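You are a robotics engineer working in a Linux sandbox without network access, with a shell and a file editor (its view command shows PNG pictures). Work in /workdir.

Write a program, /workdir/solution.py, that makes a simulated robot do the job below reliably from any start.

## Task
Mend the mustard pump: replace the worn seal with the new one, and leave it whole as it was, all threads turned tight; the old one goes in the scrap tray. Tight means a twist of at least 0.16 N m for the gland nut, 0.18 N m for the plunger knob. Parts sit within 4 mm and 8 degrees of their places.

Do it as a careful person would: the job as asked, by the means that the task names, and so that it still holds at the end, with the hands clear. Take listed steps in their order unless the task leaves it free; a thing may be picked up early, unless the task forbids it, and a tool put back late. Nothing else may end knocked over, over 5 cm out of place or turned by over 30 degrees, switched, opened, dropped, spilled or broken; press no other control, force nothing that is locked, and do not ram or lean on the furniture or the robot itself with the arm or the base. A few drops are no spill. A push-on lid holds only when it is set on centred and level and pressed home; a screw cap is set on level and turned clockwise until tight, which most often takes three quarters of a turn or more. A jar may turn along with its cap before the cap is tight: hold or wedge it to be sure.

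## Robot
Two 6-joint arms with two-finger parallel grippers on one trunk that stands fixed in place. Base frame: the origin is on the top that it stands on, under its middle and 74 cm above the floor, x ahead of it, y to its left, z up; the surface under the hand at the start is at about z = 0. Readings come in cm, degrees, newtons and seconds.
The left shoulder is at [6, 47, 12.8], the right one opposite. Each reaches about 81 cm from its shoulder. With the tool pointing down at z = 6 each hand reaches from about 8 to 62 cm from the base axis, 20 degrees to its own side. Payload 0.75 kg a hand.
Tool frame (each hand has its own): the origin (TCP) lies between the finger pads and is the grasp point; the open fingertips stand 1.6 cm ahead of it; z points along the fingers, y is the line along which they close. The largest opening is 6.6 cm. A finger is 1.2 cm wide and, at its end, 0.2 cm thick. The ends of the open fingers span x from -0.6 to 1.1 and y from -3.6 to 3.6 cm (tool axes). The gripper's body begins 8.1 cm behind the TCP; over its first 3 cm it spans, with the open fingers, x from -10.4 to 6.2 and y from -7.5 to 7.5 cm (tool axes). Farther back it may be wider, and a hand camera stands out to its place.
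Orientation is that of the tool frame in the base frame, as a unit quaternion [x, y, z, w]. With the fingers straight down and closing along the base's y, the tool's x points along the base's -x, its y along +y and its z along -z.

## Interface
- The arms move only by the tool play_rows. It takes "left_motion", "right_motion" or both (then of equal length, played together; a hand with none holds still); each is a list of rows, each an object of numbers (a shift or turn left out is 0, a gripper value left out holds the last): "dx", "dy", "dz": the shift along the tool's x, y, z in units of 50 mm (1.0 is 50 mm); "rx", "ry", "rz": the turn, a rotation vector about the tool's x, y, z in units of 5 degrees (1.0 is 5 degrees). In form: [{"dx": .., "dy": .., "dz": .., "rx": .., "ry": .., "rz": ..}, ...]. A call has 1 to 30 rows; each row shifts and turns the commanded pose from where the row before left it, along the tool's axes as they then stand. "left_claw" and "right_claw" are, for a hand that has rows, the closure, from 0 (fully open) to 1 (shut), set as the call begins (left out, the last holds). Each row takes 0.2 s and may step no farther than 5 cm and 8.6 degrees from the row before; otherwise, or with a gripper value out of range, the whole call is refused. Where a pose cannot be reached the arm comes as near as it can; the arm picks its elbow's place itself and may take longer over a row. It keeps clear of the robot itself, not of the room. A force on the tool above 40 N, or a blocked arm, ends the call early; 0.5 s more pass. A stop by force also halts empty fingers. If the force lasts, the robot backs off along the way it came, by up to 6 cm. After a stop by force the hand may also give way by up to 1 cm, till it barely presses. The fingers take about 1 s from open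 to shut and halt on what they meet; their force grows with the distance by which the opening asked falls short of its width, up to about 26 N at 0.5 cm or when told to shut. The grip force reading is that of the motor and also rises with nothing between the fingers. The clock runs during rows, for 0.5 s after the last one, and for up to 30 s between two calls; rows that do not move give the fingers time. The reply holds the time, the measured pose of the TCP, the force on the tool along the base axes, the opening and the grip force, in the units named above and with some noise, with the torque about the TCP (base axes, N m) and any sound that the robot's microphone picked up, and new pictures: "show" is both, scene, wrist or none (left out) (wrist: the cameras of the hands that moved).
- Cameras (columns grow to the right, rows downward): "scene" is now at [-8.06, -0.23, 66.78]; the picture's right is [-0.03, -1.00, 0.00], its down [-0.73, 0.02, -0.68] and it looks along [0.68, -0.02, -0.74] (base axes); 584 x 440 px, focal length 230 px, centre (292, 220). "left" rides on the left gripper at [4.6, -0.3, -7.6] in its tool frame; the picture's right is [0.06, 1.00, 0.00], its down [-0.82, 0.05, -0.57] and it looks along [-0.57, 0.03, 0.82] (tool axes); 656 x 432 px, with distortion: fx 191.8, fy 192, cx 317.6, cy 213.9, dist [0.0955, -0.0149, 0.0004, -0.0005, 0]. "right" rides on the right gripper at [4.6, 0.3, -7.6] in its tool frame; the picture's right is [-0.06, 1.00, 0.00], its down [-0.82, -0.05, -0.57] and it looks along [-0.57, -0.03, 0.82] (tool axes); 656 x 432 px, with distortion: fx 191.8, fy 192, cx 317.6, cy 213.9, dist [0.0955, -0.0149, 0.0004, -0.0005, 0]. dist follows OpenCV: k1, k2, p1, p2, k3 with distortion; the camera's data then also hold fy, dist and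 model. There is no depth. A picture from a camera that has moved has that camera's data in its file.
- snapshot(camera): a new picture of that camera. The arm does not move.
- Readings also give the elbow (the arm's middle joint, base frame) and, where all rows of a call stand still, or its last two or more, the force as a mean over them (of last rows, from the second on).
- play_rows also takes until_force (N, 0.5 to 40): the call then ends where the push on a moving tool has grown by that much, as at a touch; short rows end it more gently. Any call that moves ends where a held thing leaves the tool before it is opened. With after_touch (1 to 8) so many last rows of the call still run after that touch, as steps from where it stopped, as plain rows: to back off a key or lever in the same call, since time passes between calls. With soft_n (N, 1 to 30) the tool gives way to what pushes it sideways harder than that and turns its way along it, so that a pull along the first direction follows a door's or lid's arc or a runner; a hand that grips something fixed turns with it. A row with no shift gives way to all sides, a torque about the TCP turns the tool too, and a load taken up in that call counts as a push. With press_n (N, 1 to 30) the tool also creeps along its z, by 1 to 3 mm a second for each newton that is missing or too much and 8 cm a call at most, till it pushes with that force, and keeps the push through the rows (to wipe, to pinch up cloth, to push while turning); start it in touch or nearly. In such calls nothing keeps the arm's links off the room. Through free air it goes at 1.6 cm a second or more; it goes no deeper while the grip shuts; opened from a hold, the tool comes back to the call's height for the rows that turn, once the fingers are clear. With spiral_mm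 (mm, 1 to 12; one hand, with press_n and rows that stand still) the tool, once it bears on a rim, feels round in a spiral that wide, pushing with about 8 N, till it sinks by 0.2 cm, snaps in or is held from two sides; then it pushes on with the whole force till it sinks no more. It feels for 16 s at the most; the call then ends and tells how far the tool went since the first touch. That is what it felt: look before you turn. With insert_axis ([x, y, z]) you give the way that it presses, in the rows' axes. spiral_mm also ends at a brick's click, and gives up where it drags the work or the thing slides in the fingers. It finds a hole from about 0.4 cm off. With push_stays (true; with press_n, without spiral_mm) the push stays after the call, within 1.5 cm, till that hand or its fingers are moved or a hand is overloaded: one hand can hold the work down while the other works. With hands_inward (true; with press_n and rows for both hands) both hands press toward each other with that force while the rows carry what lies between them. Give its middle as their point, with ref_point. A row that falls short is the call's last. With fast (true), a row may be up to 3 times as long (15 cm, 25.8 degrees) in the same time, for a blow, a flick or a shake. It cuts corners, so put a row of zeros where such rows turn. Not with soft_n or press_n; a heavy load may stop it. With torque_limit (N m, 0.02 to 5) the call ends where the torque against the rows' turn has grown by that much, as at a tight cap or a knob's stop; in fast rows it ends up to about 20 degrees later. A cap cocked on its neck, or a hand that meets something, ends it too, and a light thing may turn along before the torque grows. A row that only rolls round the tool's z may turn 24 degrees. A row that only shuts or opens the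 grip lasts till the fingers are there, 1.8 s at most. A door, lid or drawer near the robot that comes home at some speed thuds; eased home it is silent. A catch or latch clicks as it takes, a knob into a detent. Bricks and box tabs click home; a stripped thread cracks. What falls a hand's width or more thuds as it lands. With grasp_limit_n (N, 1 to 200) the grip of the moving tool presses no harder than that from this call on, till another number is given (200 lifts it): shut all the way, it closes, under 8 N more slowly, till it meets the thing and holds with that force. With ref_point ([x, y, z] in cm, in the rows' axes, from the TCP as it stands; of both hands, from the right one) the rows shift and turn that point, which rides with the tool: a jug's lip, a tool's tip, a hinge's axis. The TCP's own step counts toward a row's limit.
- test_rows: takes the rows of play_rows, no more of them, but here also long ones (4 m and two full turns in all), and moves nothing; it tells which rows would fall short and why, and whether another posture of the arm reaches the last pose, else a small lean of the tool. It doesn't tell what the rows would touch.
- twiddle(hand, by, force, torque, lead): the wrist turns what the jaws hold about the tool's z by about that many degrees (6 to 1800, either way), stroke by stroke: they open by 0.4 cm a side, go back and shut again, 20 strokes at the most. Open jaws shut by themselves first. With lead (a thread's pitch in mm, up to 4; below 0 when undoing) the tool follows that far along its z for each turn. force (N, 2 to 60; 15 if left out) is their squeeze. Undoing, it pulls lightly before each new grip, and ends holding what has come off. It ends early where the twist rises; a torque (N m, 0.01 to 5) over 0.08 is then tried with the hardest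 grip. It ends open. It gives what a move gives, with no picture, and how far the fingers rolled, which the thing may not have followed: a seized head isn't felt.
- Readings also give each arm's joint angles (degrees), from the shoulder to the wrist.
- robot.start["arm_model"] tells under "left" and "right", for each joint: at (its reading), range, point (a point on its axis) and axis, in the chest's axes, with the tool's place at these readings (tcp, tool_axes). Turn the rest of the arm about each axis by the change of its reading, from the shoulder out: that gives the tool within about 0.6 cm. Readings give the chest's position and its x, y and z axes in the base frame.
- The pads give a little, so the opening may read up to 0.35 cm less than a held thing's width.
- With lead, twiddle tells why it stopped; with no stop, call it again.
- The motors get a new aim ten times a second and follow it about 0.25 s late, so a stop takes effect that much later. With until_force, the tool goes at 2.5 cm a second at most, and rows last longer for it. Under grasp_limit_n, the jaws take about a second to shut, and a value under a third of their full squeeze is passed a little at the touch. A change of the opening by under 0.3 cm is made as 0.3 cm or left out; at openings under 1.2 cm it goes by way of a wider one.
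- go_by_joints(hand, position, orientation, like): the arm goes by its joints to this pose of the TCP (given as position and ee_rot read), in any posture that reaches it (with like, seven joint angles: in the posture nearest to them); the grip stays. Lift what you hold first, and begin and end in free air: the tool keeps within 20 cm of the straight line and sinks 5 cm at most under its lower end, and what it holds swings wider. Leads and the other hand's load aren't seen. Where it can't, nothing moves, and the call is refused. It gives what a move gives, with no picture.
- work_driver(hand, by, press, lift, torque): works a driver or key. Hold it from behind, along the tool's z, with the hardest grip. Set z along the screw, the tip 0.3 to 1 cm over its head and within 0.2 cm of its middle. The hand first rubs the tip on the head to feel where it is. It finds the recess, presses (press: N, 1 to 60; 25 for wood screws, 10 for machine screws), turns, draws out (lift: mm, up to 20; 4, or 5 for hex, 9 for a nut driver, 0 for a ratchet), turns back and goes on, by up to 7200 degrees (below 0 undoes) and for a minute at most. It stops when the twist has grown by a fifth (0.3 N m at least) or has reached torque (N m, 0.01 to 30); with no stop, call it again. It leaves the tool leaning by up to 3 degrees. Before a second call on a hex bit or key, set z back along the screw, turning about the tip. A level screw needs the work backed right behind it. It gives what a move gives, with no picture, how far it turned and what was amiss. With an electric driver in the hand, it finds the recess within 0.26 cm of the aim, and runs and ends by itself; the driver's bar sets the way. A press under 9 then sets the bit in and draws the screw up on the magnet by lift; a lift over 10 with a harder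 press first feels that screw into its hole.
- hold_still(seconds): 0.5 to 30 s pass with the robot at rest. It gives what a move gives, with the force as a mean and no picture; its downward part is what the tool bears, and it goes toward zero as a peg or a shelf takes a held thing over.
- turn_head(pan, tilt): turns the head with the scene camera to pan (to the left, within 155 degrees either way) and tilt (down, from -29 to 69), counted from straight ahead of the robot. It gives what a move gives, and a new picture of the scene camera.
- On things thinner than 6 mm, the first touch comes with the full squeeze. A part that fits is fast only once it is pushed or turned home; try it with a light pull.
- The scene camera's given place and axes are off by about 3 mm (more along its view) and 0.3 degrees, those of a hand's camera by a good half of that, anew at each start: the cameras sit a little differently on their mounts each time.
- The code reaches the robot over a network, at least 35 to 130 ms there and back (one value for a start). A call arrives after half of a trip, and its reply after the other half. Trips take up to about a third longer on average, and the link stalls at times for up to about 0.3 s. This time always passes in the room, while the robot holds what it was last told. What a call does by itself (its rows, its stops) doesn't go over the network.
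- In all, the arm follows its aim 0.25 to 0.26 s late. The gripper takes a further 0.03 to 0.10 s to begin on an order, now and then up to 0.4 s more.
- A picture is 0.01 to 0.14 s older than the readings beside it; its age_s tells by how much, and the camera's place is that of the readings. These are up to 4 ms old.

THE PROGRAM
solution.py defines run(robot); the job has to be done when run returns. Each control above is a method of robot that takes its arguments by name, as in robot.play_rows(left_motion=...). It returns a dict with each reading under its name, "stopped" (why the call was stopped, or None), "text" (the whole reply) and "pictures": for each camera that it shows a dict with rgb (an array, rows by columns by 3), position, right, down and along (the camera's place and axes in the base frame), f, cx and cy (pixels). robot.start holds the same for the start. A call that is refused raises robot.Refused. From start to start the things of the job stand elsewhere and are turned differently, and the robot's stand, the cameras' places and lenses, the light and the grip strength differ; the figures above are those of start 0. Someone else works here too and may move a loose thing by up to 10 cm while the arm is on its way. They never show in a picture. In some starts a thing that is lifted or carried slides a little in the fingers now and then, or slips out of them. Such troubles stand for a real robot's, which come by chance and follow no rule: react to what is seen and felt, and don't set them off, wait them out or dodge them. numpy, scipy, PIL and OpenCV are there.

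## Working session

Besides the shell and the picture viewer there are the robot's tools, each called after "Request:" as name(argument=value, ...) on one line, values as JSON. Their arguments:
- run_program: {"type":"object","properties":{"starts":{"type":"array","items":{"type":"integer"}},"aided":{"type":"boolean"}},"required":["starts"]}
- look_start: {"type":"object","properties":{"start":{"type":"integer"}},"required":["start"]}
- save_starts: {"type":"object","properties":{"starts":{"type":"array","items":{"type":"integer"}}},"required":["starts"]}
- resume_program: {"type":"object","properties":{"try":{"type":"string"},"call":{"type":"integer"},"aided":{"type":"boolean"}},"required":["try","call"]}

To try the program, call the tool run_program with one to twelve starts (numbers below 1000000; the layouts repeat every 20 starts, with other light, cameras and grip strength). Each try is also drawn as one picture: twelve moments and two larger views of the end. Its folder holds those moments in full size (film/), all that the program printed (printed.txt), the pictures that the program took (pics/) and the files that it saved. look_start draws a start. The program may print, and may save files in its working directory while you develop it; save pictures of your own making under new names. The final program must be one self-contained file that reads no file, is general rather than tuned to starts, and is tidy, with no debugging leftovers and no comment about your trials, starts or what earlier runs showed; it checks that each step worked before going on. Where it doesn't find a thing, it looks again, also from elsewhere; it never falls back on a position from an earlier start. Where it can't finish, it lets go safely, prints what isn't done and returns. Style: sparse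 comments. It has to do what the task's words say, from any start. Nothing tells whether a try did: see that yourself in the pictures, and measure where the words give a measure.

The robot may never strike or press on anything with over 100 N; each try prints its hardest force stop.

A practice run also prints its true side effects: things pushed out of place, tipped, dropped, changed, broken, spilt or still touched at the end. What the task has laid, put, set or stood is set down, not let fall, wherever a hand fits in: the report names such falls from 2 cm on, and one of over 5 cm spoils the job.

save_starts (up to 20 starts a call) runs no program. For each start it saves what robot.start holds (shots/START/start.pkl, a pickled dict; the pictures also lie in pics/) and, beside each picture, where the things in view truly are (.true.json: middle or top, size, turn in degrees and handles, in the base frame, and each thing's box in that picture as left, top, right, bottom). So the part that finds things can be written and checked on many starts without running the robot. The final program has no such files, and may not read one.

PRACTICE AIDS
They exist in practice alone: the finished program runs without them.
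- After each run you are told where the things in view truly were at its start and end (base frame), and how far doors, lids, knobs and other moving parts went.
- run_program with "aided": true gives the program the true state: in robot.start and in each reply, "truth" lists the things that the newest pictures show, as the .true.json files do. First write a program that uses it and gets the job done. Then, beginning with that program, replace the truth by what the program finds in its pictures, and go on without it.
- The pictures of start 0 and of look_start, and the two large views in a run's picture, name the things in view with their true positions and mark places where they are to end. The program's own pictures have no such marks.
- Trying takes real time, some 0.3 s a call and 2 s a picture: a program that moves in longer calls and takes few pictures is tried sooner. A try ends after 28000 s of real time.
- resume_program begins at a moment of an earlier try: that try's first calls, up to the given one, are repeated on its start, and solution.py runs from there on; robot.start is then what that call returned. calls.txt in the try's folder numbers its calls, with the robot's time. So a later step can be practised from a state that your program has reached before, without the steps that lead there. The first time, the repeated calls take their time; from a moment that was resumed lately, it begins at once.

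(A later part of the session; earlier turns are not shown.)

```bash
cd /workdir && wc -l src/*.py dev/*.py && cat src/a_vision.py src/b_hand.py
```

```text
   318 src/a_vision.py
   262 src/b_hand.py
    91 src/c_parts.py
   122 src/d_table.py
   585 src/e_job.py
    37 dev/ba.py
    57 dev/ba2.py
   122 dev/base.py
    46 dev/dbg.py
    26 dev/e1.py
    21 dev/e2.py
    19 dev/e3.py
    21 dev/e4.py
    18 dev/e5.py
    51 dev/e6.py
    13 dev/e7.py
    26 dev/e8.py
    41 dev/fing.py
   158 dev/fit.py
    24 dev/kin.py
    16 dev/mont.py
    17 dev/off.py
    70 dev/trace.py
    20 dev/vis.py
    45 dev/x0.py
     9 dev/x1.py
    21 dev/x2.py
    39 dev/x3.py
     6 dev/x4.py
    17 dev/y1.py
    14 dev/y2.py
    26 dev/y3.py
    40 dev/y4.py
  2398 total
"""Replaces the worn seal of the mustard pump. Lengths are in cm, angles in degrees."""
import cv2
import numpy as np
from scipy.ndimage import distance_transform_edt, map_coordinates
from scipy.spatial.transform import Rotation

UP = np.array([0., 0., 1.])
FLAT = np.array([1., 1., 0.])
CELL = .5
GROUND = np.stack(np.meshgrid(np.arange(-15, 75, CELL), np.arange(-70, 70, CELL), 0., indexing='ij'), -1)[:, :, 0]


def unit(v):
    return v / (np.linalg.norm(v, axis=-1, keepdims=True) + 1e-12)


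def rot(v):
    return cv2.Rodrigues(np.radians(np.asarray(v, float)))[0]


def rotvec(R):
    return Rotation.from_matrix(R).as_rotvec(degrees=True)


def angle(a, b):
    return float(np.degrees(np.arccos(np.clip(a @ b, -1, 1))))


def basis(axis, toward):
    e = unit(toward - axis * (axis @ toward))
    return np.stack([e, np.cross(axis, e), axis], 1)


def heading(degrees):
    return rot(degrees * UP)[:, 0]


def rims(r, z0, z1, foot, axis=UP, n=16):
    """Points on the two rims of a cylinder."""
    th = np.arange(n) * 2 * np.pi / n
    P = np.concatenate([np.c_[r * np.cos(th), r * np.sin(th), np.full(n, z)] for z in (z0, z1)])
    return foot + P @ basis(axis, np.array([.6, .7, .1])).T


def refine(residual, x, sigma, weight, scale, rounds=3):
    """Robust Gauss-Newton with a zero-mean prior on x."""
    for _ in range(rounds):
        r = residual(x)
        J = np.stack([(residual(x + 1e-4 * e) - r) / 1e-4 for e in np.eye(len(x))], 1)
        Jw = J.T * (weight / (1 + (r / scale) ** 2))
        x = x - np.linalg.solve(Jw @ J + np.diag(sigma ** -2.), Jw @ r + x / sigma ** 2)
    return x


class Shape:
    """A round part: solids (r, z0, z1) and the edges (arc, r, z, channel) that it shows, true to within rough."""

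    def __init__(self, solids, edges, rough=0.):
        self.solids, self.edges, self.rough = solids, edges, rough
        self.radius = max(s[0] for s in solids)
        self.height = max(s[2] for s in solids)


class View:
    """A picture and its camera."""

    def __init__(self, pic, R=None, t=None):
        self.rgb = pic['rgb'].astype(np.float32)
        if R is None:
            u, _, v = np.linalg.svd(np.stack([pic['right'], pic['down'], pic['along']], 1))
            R, t = u @ v, np.array(pic['position'], float)
        self.R, self.t = R, t
        self.K = np.array([[pic['f'], 0, pic['cx']], [0, pic.get('fy', pic['f']), pic['cy']], [0, 0, 1.]])
        self.dist = np.array(pic.get('dist', [0.] * 5), float)
        self.h, self.w = self.rgb.shape[:2]
        self.free = np.ones((self.h, self.w), bool)
        self.cache = {}

    def pixels(self, Q):
        z = np.maximum(Q[..., 2], .5)
        x, y = Q[..., 0] / z, Q[..., 1] / z
        k1, k2, p1, p2, _ = self.dist
        r2 = np.minimum(x * x + y * y, 4.5)
        g = 1 + k1 * r2 + k2 * r2 * r2
        x, y = x * g + 2 * p1 * x * y + p2 * (r2 + 2 * x * x), y * g + p1 * (r2 + 2 * y * y) + 2 * p2 * x * y
        return np.stack([self.K[0, 0] * x + self.K[0, 2], self.K[1, 1] * y + self.K[1, 2]], -1)

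    def project(self, P):
        return self.pixels((np.asarray(P, float) - self.t) @ self.R)

    def rays(self, uv):
        uv = np.asarray(uv, float).reshape(-1, 1, 2)
        n = cv2.undistortPointsIter(uv, self.K, self.dist, None, None, (3, 30, 1e-6))[:, 0]
        return unit(np.c_[n, np.ones(len(n))]) @ self.R.T

    def on_plane(self, uv, z):
        d = self.rays(uv)
        return self.t + d * ((z - self.t[2]) / np.minimum(d[:, 2:], -1e-3))

    def sees(self, uv):
        u, v = np.round(uv).astype(int).T
        inside = (u > 4) & (u < self.w - 5) & (v > 4) & (v < self.h - 5)
        return inside & self.free[np.clip(v, 0, self.h - 1), np.clip(u, 0, self.w - 1)]

    def values(self, image, P):
        """What an image of this view holds at those of these points that are in sight."""
        uv = self.project(P)
        u, v = uv[self.sees(uv)].round().astype(int).T
        return image[v, u]

    def hull(self, P):
        return cv2.convexHull(np.clip(self.project(P), -2000, 2000).round().astype(np.int32))

    def shadow(self, bodies, margin=0):
        """The pixels that these convex bodies cover."""
        out = np.zeros((self.h, self.w), np.uint8)
        for P in bodies:
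            if ((P - self.t) @ self.R[:, 2]).max() > 1:
                cv2.fillConvexPoly(out, self.hull(P), 1)
        return cv2.dilate(out, np.ones((2 * margin + 1,) * 2, np.uint8)) > 0

    def mask(self, colour):
        if 'tints' not in self.cache:
            r, g, b = cv2.split(np.log(cv2.GaussianBlur(self.rgb, (0, 0), .8) + 8))
            tints = np.stack([r - g, g - b, (r + g + b) / 3], -1)
            top = self.values(tints, GROUND[30:140:3, 60:220:3].reshape(-1, 3))
            top = top[(top[:, 0] > .1) & (abs(top[:, 1] - top[:, 0] - .15) < .25)]
            wood = np.median(top[top[:, :2].sum(1) >= np.median(top[:, :2].sum(1))], 0)
            wood = np.median(top[abs(top - wood)[:, :2].sum(1) < .15], 0)
            self.cache['tints'] = cv2.split(tints - wood)
        return COLOURS[colour](*self.cache['tints']) & self.free

    def channel(self, name):
        if name not in self.cache:
            r, g, b = cv2.split(cv2.GaussianBlur(self.rgb, (0, 0), .6))
            self.cache[name] = CHANNELS[name](r, g, b)
        return self.cache[name]


def closed(image, size):
    return cv2.morphologyEx(image, cv2.MORPH_CLOSE, cv2.getStructuringElement(cv2.MORPH_ELLIPSE, (size, size)))


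def texture(level):
    """High where fine bright and dark lines lie close together."""
    return closed(np.minimum(closed(level, 5) + closed(-level, 5), .3), 9)


# Each channel is higher on its part than around it; a step of 1 is a faint edge.
CHANNELS = {
    'yellow': lambda r, g, b: (np.minimum(r, g) - b) / 10,
    'grey': lambda r, g, b: 20 * (b - r) / ((r + g + b) / 3 + 30),
    'dark': lambda r, g, b: -(r + g + b) / 24,
    'black': lambda r, g, b: CHANNELS['dark'](r, g, b) + .6 * CHANNELS['grey'](r, g, b),
    'white': lambda r, g, b: (b - .4 * r) / 7,
    'blue': lambda r, g, b: (b - r) / 8,
    'ochre': lambda r, g, b: 20 * (2 * np.log(g + 8) - np.log(r + 8) - np.log(b + 8)),
    'coil': lambda r, g, b: 12 * texture(np.log((r + g + b) / 3 + 25)) + .6 * closed(CHANNELS['grey'](r, g, b), 7),
}

# Colours by their log red/green, log green/blue and log brightness, each less that of the table top.
COLOURS = {
    'wood': lambda a, b, v: (abs(a) < .09) & (abs(b) < .15) & (a + b > -.17),
    'red': lambda a, b, v: (a > .25) & (a - b > .3),
    'yellow': lambda a, b, v: (b > .5) & (a < .15),
    'ochre': lambda a, b, v: (b - 1.5 * a > .17) & (b > .08) & (b < .55),
    'blue': lambda a, b, v: a + b < -.95,
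    'white': lambda a, b, v: (a + b < -.2) & (a + b > -.9) & (v > 0),
    'black': lambda a, b, v: (a + b < -.2) & (a + b > -.9) & (v < -.1) | (v < -1.2),
    'steel': lambda a, b, v: (a + b < -.17) & (a + b > -.9) & (v > -.55),
    'grey': lambda a, b, v: (a + b < -.17) & (a + b > -.9),
    'coil': lambda a, b, v: (texture(v) > .14) & (closed(-a - b, 7) > .08) & (a + b > -.9),
}


def hidden(P, eye, solids):
    out = np.zeros(len(P), bool)
    D = eye - P + [0, 0, 1e-9]
    nearest = -(P[:, :2] * D[:, :2]).sum(1) / ((D[:, :2] ** 2).sum(1) + 1e-9)
    for r, z0, z1 in solids:
        ta, tb = (z0 - P[:, 2]) / D[:, 2], (z1 - P[:, 2]) / D[:, 2]
        lo, hi = np.maximum(np.minimum(ta, tb), 0), np.minimum(np.maximum(ta, tb), 1)
        t = np.clip(nearest, lo, np.maximum(hi, lo))
        out |= (hi > lo) & (np.linalg.norm(P[:, :2] + t[:, None] * D[:, :2], axis=1) < r)
    return out


def outline(edge, eye, focal):
    """Points, tangents and outward normals of an edge, for an eye in the x-z plane."""
    arc, r, z = edge[:3]
    limb = np.arccos(min(r / (eye[0] + 1e-9), 1))
    if arc in ('top', 'bottom'):
        arc = 'far' if (eye[2] > z) == (arc == 'top') else 'near'
    if arc == 'side':
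        n = max(2, int((z[1] - z[0]) * 3)) if limb > .3 else 0
        zs, th = np.tile(np.linspace(z[0], z[1], n + 2)[1:-1], 2), np.repeat([limb, -limb], n)
        T = np.tile(UP, (2 * n, 1))
    else:
        n = int(np.clip(1.8 * r * focal / np.hypot(eye[0], eye[2] - z), 20, 120))
        th = (np.arange(n) + .5) / n * 2 * np.pi - np.pi
        lo, hi = {'far': (limb, 4), 'back': (1.9, 4), 'near': (0, limb), 'all': (0, 4)}[arc]
        th = th[(abs(th) > lo) & (abs(th) < hi)]
        zs, T = th * 0 + z, np.stack([-np.sin(th), np.cos(th), th * 0], 1)
    N = np.stack([np.cos(th), np.sin(th), th * 0], 1)
    return N * r + zs[:, None] * UP, T, N


def edge_points(view, shapes, foot, axis, levels, blockers):
    B = basis(axis, view.t - foot)
    eye, groups = (view.t - foot) @ B, []
    for i, (shape, h) in enumerate(zip(shapes, levels)):
        own = [(r - .06, z0 + .03, z1 - .03) for r, z0, z1 in shape.solids]
        above = [(r + .12, z0 + k + .03, z1 + k + .1) for other, k in zip(shapes[i + 1:], levels[i + 1:])
                 for r, z0, z1 in other.solids]
        for edge in shape.edges:
            P, T, N = outline(edge, eye - h * UP, view.K[0, 0])
            W = foot + (P + h * UP) @ B.T
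            uv = view.project(W)
            n = unit(view.project(W + .01 * T @ B.T) - uv)[:, ::-1] * [1, -1]
            n *= np.sign(((view.project(W + .01 * N @ B.T) - uv) * n).sum(1))[:, None]
            ok = view.sees(uv) & ~hidden(P, eye - h * UP, own) & ~hidden(P + h * UP, eye, above)
            if edge[0] == 'top':
                ok &= ~hidden(P, 2 * P - eye + h * UP, own)
            for other, c, a in blockers:
                C = basis(a, view.t - c)
                ok &= ~hidden((W - c) @ C, (view.t - c) @ C, [(r + .2, z0 - .15, z1 + .15) for r, z0, z1 in other.solids])
            if ok.any():
                groups.append(dict(part=np.full(ok.sum(), i), channel=edge[3], P=P[ok], uv=uv[ok], n=n[ok]))
    return B, groups


def find_edges(view, channel, uv, n, reach):
    """Offset along each normal at which the channel falls most, and a weight for it."""
    t = np.arange(-reach - 1, reach + 1.01, .5)
    profile = 0
    for side in (-1, 0, 1):
        q = uv[:, None] + n[:, None] * t[:, None] + side * n[:, None, ::-1] * [1, -1]
        profile = profile + map_coordinates(view.channel(channel), [q[..., 1], q[..., 0]], order=1, mode='nearest') / 3
    G, t = profile[:, :-4] - profile[:, 4:], t[2:-2]
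    peak = (G[:, 1:-1] >= G[:, :-2]) & (G[:, 1:-1] > G[:, 2:])
    score = np.where(peak, G[:, 1:-1] * (1 - .5 * (t[1:-1] / reach) ** 2), 0)
    k, i = score.argmax(1) + 1, np.arange(len(uv))
    before, top, after = G[i, k - 1], G[i, k], G[i, k + 1]
    offset = t[k] + .5 * np.clip(.5 * (before - after) / np.minimum(before - 2 * top + after, -1e-6), -1, 1)
    return offset, np.where(score.max(1) > 0, np.clip(top - .6, 0, 1), 0)


def best_shift(view, groups, reach):
    d = np.arange(-reach, reach + 1)
    score = np.zeros((len(d), len(d)))
    for g in groups:
        gy, gx = np.gradient(cv2.GaussianBlur(view.channel(g['channel']), (0, 0), 1.5))
        u, v = g['uv'].round().astype(int).T[:, :, None, None]
        u, v = np.clip(u + d, 0, view.w - 1), np.clip(v + d[:, None], 0, view.h - 1)
        fall = -(gx[v, u] * g['n'][:, 0, None, None] + gy[v, u] * g['n'][:, 1, None, None])
        score += (np.clip(fall, -.3, 1) * view.free[v, u]).sum(0)
    row, col = np.unravel_index(score.argmax(), score.shape)
    return np.array([d[col], d[row]], float)


def patches(view, mask, shape, z):
    """Middles, taken at height z, of the patches that are about as large as the shape would be there."""
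    mask = cv2.morphologyEx(mask.astype(np.uint8), cv2.MORPH_CLOSE, np.ones((3, 3), np.uint8))
    _, _, stats, middles = cv2.connectedComponentsWithStats(mask)
    found = []
    for area, uv in zip(stats[1:, 4], middles[1:]):
        if area > 5 and view.rays(uv)[0, 2] < -.2:
            p = view.on_plane(uv, z)[0]
            size = area / (cv2.contourArea(view.hull(rims(shape.radius, -shape.height / 2, shape.height / 2, p))) + 1)
            if .12 < size < 2.2:
                found.append((abs(np.log(size)), p))
    return [p for _, p in sorted(found, key=lambda f: f[0])]


class Fit:
    """Pose of coaxial shapes in a view, from a guess and how far off it may be."""

    def __init__(self, view, shapes, foot, axis, levels=(0,), shift=.5, tilt=2., slide=0., search=0, blockers=()):
        count, levels = len(shapes), np.array(levels, float)
        sigma = np.r_[np.ones(3) * shift, [np.radians(tilt)] * 2, np.ones(count) * slide] + 1e-5
        pivot, across = levels.mean() + shapes[-1].height / 2, basis(axis, view.t - foot)[:, :2]

        def pose(x):
            a = unit(axis + across @ x[3:5])
            return foot + pivot * (axis - a) + x[:3], a, levels + x[5:]

        def residual(x):
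            c, a, h = pose(x)
            return ((view.project(c + (P + h[part, None] * UP) @ basis(a, B[:, 0]).T) - found) * n).sum(1)

        x, slack = np.zeros(5 + count), max(1, shapes[0].rough * view.K[0, 0] / np.linalg.norm(view.t - foot))
        self.view, self.foot, self.axis, self.levels = view, foot, axis, levels
        self.share, self.count = np.zeros(count), np.zeros(count, int)
        for reach in (0,) * bool(search) + (6, 4, 2.5, 2, 2):
            B, groups = edge_points(view, shapes, *pose(x), blockers)
            if not groups:
                return
            P, uv, n, part = (np.concatenate([g[k] for g in groups]) for k in ('P', 'uv', 'n', 'part'))
            if reach:
                reach = max(reach, round(1.5 * slack))
                offset, weight = np.hstack([find_edges(view, g['channel'], g['uv'], g['n'], reach) for g in groups])
                found = uv + n * offset[:, None]
                x = refine(residual, x, sigma, weight * 1.5, reach / 4)
            else:
                shifts = [best_shift(view, [g for g in groups if g['part'][0] == i], search) for i in range(count)]
                found = uv + np.array(shifts)[part]
                x = refine(residual, x, sigma, np.full(len(P), .03), 8)
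        self.foot, self.axis, self.levels = pose(x)
        good = (weight > .3) & (abs(residual(x)) < slack)
        self.count = np.bincount(part[good], minlength=count)
        self.share = self.count / np.maximum(np.bincount(part, minlength=count), 1)
        self.points = (P + self.levels[part, None] * UP)[good], found[good], n[good]
        self.uv, self.good = uv, good

    def at(self, height):
        return self.foot + height * self.axis


JOINTS = [0, 1, 3, 4, 5, 6]
PLAY = np.array([.17, .85, .45, .22, .3, .3])  # how far friction leaves each joint behind its aim
RUN_UP = np.array([.3, .7, .9, .35, .5, 0])  # and how far each has to go to get over it
OPEN = 6.6
TIP = 1.65
FINGER_EDGE = np.array([[1.507, 1.635, -1.5], [.928, .014, 1.712], [-.08, -.01, 1.646], [-1.762, .454, -3.]])
FINGER_HULL = np.r_[FINGER_EDGE, [[2., 3.2, -4.], [2.2, 4.5, -6.], [-2.6, .7, -5.5], [-2.6, 4.5, -5.5]]]
KEYS = ('dx', 'dy', 'dz', 'rx', 'ry', 'rz')
STILL = np.zeros((1, 6))


class Trouble(Exception):
    pass


def lattice(*spans, step):
    """Points on the faces of a box."""
    P = np.stack(np.meshgrid(*(np.linspace(a, b, int((b - a) / step) + 2) for a, b in spans)), -1).reshape(-1, 3)
    return P[((P == P.min(0)) | (P == P.max(0))).any(1)]


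FINGER = np.r_[lattice((-.3, 1.), (0, .3), (.6, TIP), step=1.2), lattice((-1.2, 1.4), (0, 1.2), (-1.2, -.4), step=1.4),
               lattice((-2, 1.8), (.4, 2.6), (-3.4, -2.4), step=1.5), lattice((-2.6, 2.2), (.7, 4.2), (-7, -4.6), step=1.8)]
BODY = np.r_[lattice((-10.4, 6.2), (-7.5, 7.5), (-10.5, -8.1), step=2.5), lattice((-5, 6), (-5, 5), (-24, -13), step=4)]


class Hand:
    """One arm. Its poses are those of a model that is corrected by what its camera sees."""

    def __init__(self, robot, side):
        self.robot, self.side, self.sign = robot, side, 1 if side == 'left' else -1
        model, chest = robot.start['arm_model'][side], np.array([0, 0, robot.start['chest position'][2]])
        self.q0, self.range = np.array(model['at'])[JOINTS], np.array(model['range'], float)[JOINTS]
        self.range[4, 0] = 10  # keeps the wrist from flipping
        self.points, self.axes = np.array(model['point'])[JOINTS] + chest, unit(np.array(model['axis'])[JOINTS])
        self.base = self.points[0] * FLAT
        self.p0 = np.array(model['tcp']) + chest
        self.R0 = Rotation.from_matrix(np.array(model['tool_axes']).T).as_matrix()
        self.mount = np.array([4.66, -.28 * self.sign, -7.57])
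        self.mount_R = Rotation.from_euler('zyx', (90 - 4.2 * self.sign, -35, -2.42 * self.sign), degrees=True).as_matrix()
        self.fix = np.zeros(12)  # joint offsets, shift and turn of the camera
        self.sag = np.zeros(6)
        self.load, self.grip = None, None
        self.take(robot.start)
        self.along = -UP
        self.drop_aim()

    def chain(self, q):
        R, t, points, axes = np.eye(3), np.zeros(3), [], []
        for point, axis, turn in zip(self.points, self.axes, q - self.q0):
            points.append(R @ point + t)
            axes.append(R @ axis)
            Q = rot(axis * turn)
            t, R = t + R @ (point - Q @ point), R @ Q
        return R @ self.p0 + t, R @ self.R0, np.array(points), np.array(axes)

    def pose(self, q):
        return self.chain(q + self.fix[:6])[:2]

    def jacobian(self, q):
        p, R, points, axes = self.chain(q)
        return p, R, np.vstack([np.radians(np.cross(axes, p - points).T), axes.T])

    def solve(self, p, along, roll, q):
        """Joint angles near q that put the TCP at p with the fingers pointing along; None if out of reach."""
        q = np.r_[q[:5], roll]
        for _ in range(20):
            at, R, J = self.jacobian(q + self.fix[:6])
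            e = np.r_[p - at, R[:, :2].T @ np.degrees(np.cross(R[:, 2], along))]
            if abs(e).max() < 3e-3:
                return q
            J = np.vstack([J[:3], R[:, :2].T @ J[3:]])[:, :5]
            step = np.linalg.solve(J.T @ J + 1e-4 * np.eye(5), J.T @ e)
            q[:5] += step * min(1, 25 / abs(step).max())
            q[:5] = np.clip(q[:5], self.range[:5, 0] + 3, self.range[:5, 1] - 2)
        return None

    def posture(self, p, along=-UP, roll=0.):
        out = p - self.base
        yaw = self.q0[0] + self.axes[0, 2] * np.degrees(np.arctan2(out[1], out[0]) - self.heading())
        return self.solve(p, along, roll, np.array([yaw, 20, 95, 0, 70, 0]))

    def heading(self):
        out = self.points[4] - self.base
        return np.arctan2(out[1], out[0])

    def rolled(self, q, x):
        """q with the roll that brings the tool's x nearest to x."""
        R = self.pose(q)[1]
        roll = (q[5] - self.sign * np.degrees(np.arctan2(R[:, 1] @ x, R[:, 0] @ x)) + 180) % 360 - 180
        return np.r_[q[:5], np.clip(roll, -170, 170)]

    def placed(self, p, R, near=None):
        """Posture with the TCP at p and these tool axes; None if out of reach."""
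        q = self.posture(p, R[:, 2]) if near is None else self.solve(p, R[:, 2], near[5], near)
        return None if q is None else self.rolled(q, R[:, 0])

    def take(self, reply):
        self.reply = reply
        q = np.array(reply[self.side + '_joint angles'])[JOINTS]
        p, R, J = self.jacobian(q)
        read = Rotation.from_quat(reply[self.side + '_ee_rot']).as_matrix()
        Jw = J.T * np.array([100, 100, 100, 15, 15, 15.]) ** 2
        e = np.r_[reply[self.side + '_position'] - p, rotvec(read @ R.T)]
        self.q = q + np.linalg.solve(Jw @ J + 900 * np.eye(6), Jw @ e)
        self.p, self.R = self.pose(self.q)
        self.width, self.twist = reply[self.side + '_grip_width'], reply[self.side + '_torque'][2]
        return reply

    def drop_aim(self):
        self.lag = np.zeros(6)
        self.aim = self.chain(self.q + self.sag)[:2]

    def play(self, rows, width=None, **options):
        """Plays rows of shifts (cm) and turns (degrees) along the tool's axes."""
        options[self.side + '_motion'] = [dict(zip(KEYS, (np.array(row) / 5).tolist())) for row in rows]
        if width is not None:
            options[self.side + '_claw'] = float(np.clip(1 - width / OPEN, 0, 1))
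        reply = self.take(self.robot.play_rows(**options))
        for row in rows:
            p, R = self.aim
            self.aim = p + R @ row[:3], R @ rot(row[3:])
        if reply['stopped']:
            self.drop_aim()
        if self.grip and self.width < self.grip - .6:
            raise Trouble(f'the {self.load.name} slipped from the fingers')
        if reply['stopped'] and 'torque_limit' not in options:
            raise Trouble(f'the {self.side} arm was stopped: {reply["stopped"]}')
        return reply

    def follow(self, path, touching=False):
        """Plays a joint path, aiming ahead of each joint by its friction."""
        lag, anchor, (p, R), rows = self.lag, self.q, self.aim, []
        for q in path:
            moves = abs(q - anchor) > .3 * PLAY
            lag, anchor = np.where(moves, PLAY * np.sign(q - anchor), lag), np.where(moves, q, anchor)
            p1, R1 = self.chain(q + lag + self.sag)[:2]
            for left in range(int(max(np.linalg.norm(p1 - p) / 4.8, np.linalg.norm(rotvec(R.T @ R1)) / 8.4)) + 1, 0, -1):
                rows.append(np.r_[R.T @ (p1 - p), rotvec(R.T @ R1)] / left)
                p, R = p + R @ rows[-1][:3], R @ rot(rows[-1][3:])
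        self.along = self.pose(path[-1])[1][:, 2]
        for i in range(0, len(rows), 30):
            self.play(rows[i:i + 30])
        behind = path[-1] + lag - self.q
        self.lag = np.clip(behind, -1.5 * PLAY, 1.5 * PLAY)
        if not touching:
            self.sag = self.sag + behind - self.lag

    def line(self, q, end, step=3.):
        """Joint path from q to end, with the TCP on a straight line if that is within reach."""
        (p0, R0), (p1, R1) = self.pose(q), self.pose(end)
        swing = abs(end[5] - q[5]) + abs(end[0] - q[0]) + angle(R0[:, 2], R1[:, 2])
        n, path = int(max(np.linalg.norm(p1 - p0) / step, swing / 7)) + 1, [q]
        for t in np.arange(1, n + 1) / n:
            along = unit(R0[:, 2] * (1 - t) + R1[:, 2] * t)
            path.append(self.solve(p0 + (p1 - p0) * t, along, q[5] + (end[5] - q[5]) * t, path[-1]))
            if path[-1] is None or abs(path[-1] - path[-2]).max() > 20:
                return list(np.linspace(q, end, max(n, int(abs(end - q).max() / 6) + 1) + 1)[1:])
        return path[1:]

    def reach(self, p, R=None):
        """Posture at p with these tool axes, or with the present ones."""
        q = self.placed(p, np.c_[self.R[:, :2], self.along] if R is None else R, self.q)
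        if q is None:
            raise Trouble(f'the {self.side} hand does not reach {np.round(p, 1)}')
        return q

    def move(self, p, R=None, step=3., touching=False):
        self.follow(self.line(self.q, self.reach(p, R), step), touching)

    def settle(self, p, within):
        """Comes up to p from behind, correcting the aim each time, as sticking joints ignore small steps."""
        end = self.reach(p)
        back = self.reach(p - .6 * self.along) - end
        way = np.where([0, 1, 1, 0, 1, 0] * back > 0, -1, 1)
        start = end - way * np.maximum(abs(back), RUN_UP)
        path = self.line(self.q, start, 1.5)
        for gain in (1, .6, .6, .6, .6):
            e = self.R.T @ (p - self.p)
            if np.hypot(*e[:2]) < within and abs(e[2]) < .2 + within / 2:
                break
            self.follow(path + [start, (start + end) / 2, end], True)
            self.sag, self.lag, path = self.sag + gain * (end - self.q), way * PLAY, [start]

    def relax(self, down=0.):
        """Aims where the hand is, so that it pulls on nothing."""
        (p, R), (p1, R1) = self.aim, self.chain(self.q + self.sag)[:2]
        self.lag = np.zeros(6)
        self.play([np.r_[R.T @ (p1 - down * UP - p), rotvec(R.T @ R1)] / 2] * 2)

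    def spin(self, roll):
        """Rolls the wrist alone."""
        turn = (roll - self.q[5]) * -self.sign
        n = int(abs(turn) // 23) + 1
        self.play([[0, 0, 0, 0, 0, turn / n]] * n)

    def shut(self, force):
        self.play(STILL, 0, grasp_limit_n=force)

    def open(self, width):
        self.load, self.grip = None, None
        self.play(STILL, width)

    def load_pose(self):
        return self.p + self.R @ self.load.held[0], self.R @ self.load.held[1]

    def outline(self, width):
        """Points on the hand and on what it holds, in the tool frame."""
        finger = FINGER + [0, width / 2, 0]
        held = [self.load.points(*self.load.held)] if self.load else []
        return np.concatenate([finger, finger * [1, -1, 1], BODY] + held)

    def camera(self, q, fix):
        p, R = self.chain(q + fix[:6])[:2]
        return R @ self.mount_R @ rot(fix[9:12]), p + R @ (self.mount + fix[6:9])

    def look(self):
        reply = self.play(STILL, show='wrist')
        view = View(reply['pictures'][self.side], *self.camera(self.q, self.fix))
        fingers = [self.p + ((FINGER_HULL + [0, self.width / 2, 0]) * [1, side, 1]) @ self.R.T for side in (-1, 1)]
        view.q, view.free = self.q, ~view.shadow(fingers, 3)
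        return view

    def find_mount(self, reply):
        """Finds how the camera sits on the hand from the outline of the open fingers."""
        view = View(reply['pictures'][self.side], self.mount_R, self.mount)
        P, T = [], []
        for side in (-1, 1):
            corners = (FINGER_EDGE + [0, OPEN / 2, 0]) * [1, side, 1]
            for a, b, n in zip(corners, corners[1:], (16, 8, 20)):
                P.append(np.linspace(a, b, n + 4)[2:-2])
                T.append(np.tile(side * (b - a), (n, 1)))
        P, T, x = np.concatenate(P), np.concatenate(T), np.zeros(3)
        for reach in (12, 10, 8, 6, 4, 3, 2, 2):
            uv = view.project(P - x)
            n = unit(view.project(P + .001 * T - x) - uv)[:, ::-1] * [-1, 1]
            offset, weight = find_edges(view, 'dark', uv, n, reach)
            x = refine(lambda x: ((view.project(P - x) - uv) * n).sum(1) - offset, x, np.full(3, .25), weight, reach / 4, 2)
        found = np.mean((abs(offset) < .7) & (weight > .3)) > .6
        self.mount = self.mount + x * found
        return found

    def calibrate(self, fits, foot):
        """Corrects the arm model so that the upright pump stands in one place in all these views."""
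        def residual(x):
            out, c = [], foot + np.r_[x[12:], 0]
            for fit in fits:
                (R, t), (P, uv, n) = self.camera(fit.view.q, x), fit.points
                out.append(((fit.view.pixels((c + P @ basis(UP, t - c).T - t) @ R) - uv) * n).sum(1))
            return np.concatenate(out)

        sigma = np.array([1.2, .8, 1.2, 2, 2, 2, .03, .03, .05, .25, .25, .25, .5, .5])
        x = refine(residual, np.zeros(14), sigma, .3, 30)
        x = refine(residual, x, sigma, .3, 1)
        self.misfit = np.mean(abs(residual(x)) > 1.5)
        if self.misfit > .15:
            raise Trouble('the views of the pump do not agree')
        self.fix = x[:12]
        self.p, self.R = self.pose(self.q)
        return foot + np.r_[x[12:], 0]
```

```bash
cd /workdir && cat src/c_parts.py src/d_table.py
```

```text
LID_Z, ROD_TOP = 10.4, 20.8
JAR = Shape([(5.7, 0, 10)], [('near', 5.7, 0, 'dark')])
LID = Shape([(6, -.5, 0)], [('far', 6, 0, 'grey')])
NUT_TOP = Shape([(2.15, 0, 4.)], [('all', 2.14, 4., 'dark')])
KNOB_TOP = Shape([(2.05, 0, 1.7), (1.89, 1.7, 2.02)],
                 [('back', 1.89, 2.02, 'yellow'), ('far', 2.05, 1.7, 'yellow'), ('near', 2.05, .04, 'yellow'),
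                  ('side', 2.05, (0, 1.7), 'yellow')])
KNOB = Shape([(2.05, 0, 1.48), (1.8, 1.48, 1.9)],
             [('top', 1.8, 1.9, 'yellow'), ('top', 2.05, 1.48, 'yellow'), ('bottom', 2.05, 0, 'yellow'),
              ('side', 2.05, (0, 1.48), 'yellow')], .07)


def cylinder(r, h, channel, rough=.07):
    return Shape([(r, 0, h)], [('top', r, h, channel), ('bottom', r, 0, channel), ('side', r, (0, h), channel)], rough)


class Part:
    """A part of the pump, whose foot belongs at the height seat."""
    pitch, force = 0., 10

    def __init__(self, name, shape, colour, seat):
        self.name, self.shape, self.colour, self.seat, self.free = name, shape, colour, seat, seat
        self.radius, self.height, self.width = shape.radius, shape.height, 2 * shape.radius - .07
        self.hold = 2.6 if self.height > 3 else 1.9  # height of the TCP above its foot
        self.level = seat  # None while it is off the pump
        self.centre, self.axis = None, UP  # where it was last seen off the pump
        self.held = None  # its centre and axis in the tool frame

    def points(self, centre, axis, margin=0.):
        return rims(self.radius + margin, -self.height / 2 - margin, self.height / 2 + margin, centre, axis)

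    def rise(self, axis):
        """Height of its centre above what it rests on."""
        return self.height / 2 * abs(axis[2]) + self.radius * np.hypot(axis[0], axis[1])

    def slant(self, axis):
        """The lean of the tool that stands it upright, if its axis in the tool frame is this."""
        return (np.degrees(np.arctan2(axis[0], -axis[2])) + 90) % 180 - 90

    def way_up(self, view, centre, axis):
        return axis if axis[2] >= 0 else -axis

    def fit(self, view, centre, axis, **options):
        """Its centre and axis from a guess at them, and the share of its outline that is seen there."""
        fit = Fit(view, [self.shape], centre - axis * self.height / 2, axis, **options)
        return fit.at(self.height / 2), fit.axis, fit.share[0] * min(1, fit.count[0] / 15)

    def locate(self, view, near, floor):
        """Finds how it stands or lies near a place; False if it is not there."""
        patch = view.mask(self.colour) & view.shadow([rims(self.radius + 2, -2, 2, near)])

        def rest(axis, search):
            centre, lying = view.on_plane(view.project(near), floor + self.rise(axis))[0], abs(axis[2]) < .1
            centre, axis, share = self.fit(view, centre, axis, shift=np.array([.6, .6, .1]), tilt=6 if lying else .5, search=search)
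            body = view.shadow([self.points(centre, axis)]) & view.free
            overlap = (body & patch).sum() / ((body | patch).sum() + 1)
            score = (share + overlap - .05 * lying) * (share > .42 and overlap > .2)
            return score, centre, unit(axis * FLAT) if lying else UP * np.sign(axis[2])

        poses = [rest(self.axis, 12)]
        for search, enough in ((12, 1.5), (30, 1.2)):
            if max(pose[0] for pose in poses) < enough:
                poses += [rest(axis, search) for axis in [UP, -UP] + [heading(turn) for turn in range(0, 360, 24)]]
        score, centre, axis = max(poses, key=lambda pose: pose[0])
        self.score = score
        if score:
            self.centre, self.axis = centre, self.way_up(view, centre, axis if axis @ self.axis > -.5 else -axis)
        return score > 0


class Screwed(Part):
    """A part that comes off its thread at the height free; bore is the radius of the hole in its foot."""
    force = 20

    def __init__(self, name, shape, colour, seat, free, pitch, tight, bore, from_above):
        super().__init__(name, shape, colour, seat)
        self.free, self.pitch, self.tight, self.bore, self.from_above = free, pitch, tight, bore, from_above

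    def slant(self, axis):
        return np.degrees(np.arctan2(axis[0], -axis[2]))

    def way_up(self, view, centre, axis):
        """Tells top from foot by the dark bore, if an end faces the camera."""
        out = axis * np.sign(axis @ (view.t - centre))
        end = centre + out * self.height / 2
        inner, outer = (view.values(view.rgb.sum(2), np.concatenate([rims(r, 0, 0, end, out) for r in radii]))
                        for radii in (self.bore * np.array([.55, .7, .85]), self.bore + np.array([.25, .35])))
        if angle(out, unit(view.t - end)) > 55 or min(len(inner), len(outer)) < 30:
            return axis
        self.ratio = np.percentile(inner, 25) / np.median(outer)
        return -out if np.percentile(inner, 25) < .7 * np.median(outer) else out
def disc(r):
    return cv2.getStructuringElement(cv2.MORPH_ELLIPSE, (2 * int(r / CELL) + 1,) * 2)


def distance(cells):
    return CELL * (distance_transform_edt(~cells) - distance_transform_edt(cells))


def sample(field, P):
    return map_coordinates(field, ((np.atleast_2d(P) - GROUND[0, 0])[:, :2] / CELL).T, order=1, mode='nearest')


def from_above(view, mask, z=0.):
    return cv2.remap(mask.astype(np.uint8), view.project(GROUND + z * UP).astype(np.float32), None, cv2.INTER_NEAREST)


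def beside(across, above):
    """Distance from an upright body, from the distances to its side and to its top."""
    return np.hypot(np.maximum(across, 0), np.maximum(above, 0)) + np.minimum(np.maximum(across, above), 0)


class Plate:
    """A flat oblong thing on the table."""

    def __init__(self, colour, length, width, top):
        self.colour, self.size, self.top = colour, np.array([length, width]), top
        self.middle, self.axes = np.full(3, 1e3), np.eye(3)

    def find(self, view):
        _, labels, stats, _ = cv2.connectedComponentsWithStats(view.mask(self.colour).astype(np.uint8))
        for i in np.argsort(-stats[1:, 4])[:20] + 1:
            P = view.on_plane(np.argwhere(labels == i)[:, ::-1], .8 * self.top)[:, :2].astype(np.float32)
            middle, sides, turn = cv2.minAreaRect(P)
            oblong = cv2.contourArea(cv2.convexHull(P)) > .85 * np.prod(sides)
            if oblong and (abs(np.sort(sides)[::-1] / self.size - 1) < .2).all():
                self.middle, self.axes = np.r_[middle, 0], rot((turn + 90 * (sides[0] < sides[1])) * UP)
                return True
        return False

    def inside(self, P):
        return (self.size / 2 - abs((P - self.middle) @ self.axes)[..., :2]).min(-1)


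class Table:
    """What stands on the table and where there is room."""

    def __init__(self):
        self.pump, self.spout, self.tall, self.bare = None, None, None, None
        self.tray, self.board = Plate('red', 15, 11, 2.5), Plate('white', 7, 7, .8)

    def pump_bodies(self):
        bodies = [rims(6.3, 0, LID_Z + .3, self.pump), rims(2.5, LID_Z, ROD_TOP + 1.6, self.pump)]
        if self.spout is not None:
            bodies.append(rims(1, 4, 11.3, self.pump + 12 * UP, self.spout))
        return bodies

    def find_pump(self, view):
        """Finds the pump by its lid, a grey disc with bare table around it."""
        inner, outer = disc(5.5).astype(np.float32), disc(8.5) - np.pad(disc(6.5), int(2 / CELL)).astype(np.float32)
        steel = from_above(view, view.mask('steel'), LID_Z).astype(np.float32)
        wood = from_above(view, view.mask('wood'), LID_Z).astype(np.float32)
        score = cv2.filter2D(steel, -1, inner / inner.sum()) * cv2.filter2D(wood, -1, outer / outer.sum())
        score *= (GROUND[..., 0] > 8) & (abs(GROUND[..., 1]) < 40)
        foot = GROUND[np.unravel_index(score.argmax(), score.shape)]
        if score.max() < .3:
            return False
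        self.pump = Fit(view, [JAR, LID], foot, UP, [0, LID_Z], np.array([.7, .7, .1]), .1).foot * FLAT
        return True

    def find_spout(self, views):
        turns = np.radians(np.arange(0, 360, 2))
        ways = np.c_[np.cos(turns), np.sin(turns), 0 * turns]
        score = np.zeros(len(ways))
        for view in views:
            for r in (6.5, 7.5, 8.5, 9.5):
                for side, weight in ((0, 2), (1, -1), (-1, -1)):
                    uv = view.project(self.pump + r * ways + side * np.cross(UP, ways) + 12.6 * UP)
                    u, v = np.clip(uv.round().astype(int), 0, [view.w - 1, view.h - 1]).T
                    score += weight * np.where(view.sees(uv), view.mask('grey')[v, u], .5)
        self.spout = ways[score.argmax()]

    def map(self, view):
        """Whatever is not bare table is taken to be tall if it is large."""
        wood, red = from_above(view, view.mask('wood')), from_above(view, view.mask('red'))
        behind = from_above(view, view.shadow(self.pump_bodies(), 1))
        taken = 1 - cv2.morphologyEx(wood, cv2.MORPH_CLOSE, disc(.5))
        other = cv2.morphologyEx(taken & ~behind & ~cv2.dilate(red, disc(2)) & 1, cv2.MORPH_CLOSE, disc(1))
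        tall = (cv2.dilate(cv2.morphologyEx(other, cv2.MORPH_OPEN, disc(4.5)), disc(3)) & other) > 0
        self.tall, self.bare = distance(tall), distance((taken | behind) > 0)

    def floor(self, p):
        if np.linalg.norm((p - self.pump) * FLAT) < 5.7:
            return LID_Z
        return .4 if self.tray.inside(p) > 0 else self.board.top * (self.board.inside(p) > 0)

    def shows_tray(self, view, p):
        """Whether the tray's floor is seen on all sides of p."""
        red = view.values(view.mask('red'), rims(2.3, .4, .4, p * FLAT))
        return len(red) > 6 and red.mean() > .6

    def clearance(self, P, parts=()):
        """Distance of each point from the nearest thing."""
        Q, z = P - self.pump, P[:, 2]
        r = np.hypot(Q[:, 0], Q[:, 1])
        gaps = [beside(sample(self.tall, P), z - 27), beside(r - 6, z - LID_Z), beside(r - 1.6, z - 12.7),
                beside(r - .6, z - ROD_TOP), beside(abs(self.tray.inside(P) - .3) - .3, z - self.tray.top),
                beside(-self.board.inside(P), z - self.board.top),
                beside(np.linalg.norm((P - self.board.middle) * FLAT, axis=1) - .4, z - 1.6)]
        if self.spout is None:
            gaps.append(beside(r - 11, z - 13.2))
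        else:
            gaps.append(beside(np.linalg.norm(Q * FLAT - np.clip(Q @ self.spout, 4, 10.2)[:, None] * self.spout, axis=1) - .6,
                               np.maximum(z - 13.2, 8.5 - z)))
        for part in parts:
            if part.level is not None:
                gaps.append(beside(r - part.radius, z - part.level - part.height))
            elif part.centre is not None:
                reach = np.hypot(part.radius, part.height / 2)
                gaps.append(np.linalg.norm(P - part.centre, axis=1) - reach)
        return np.min(gaps, 0)
```

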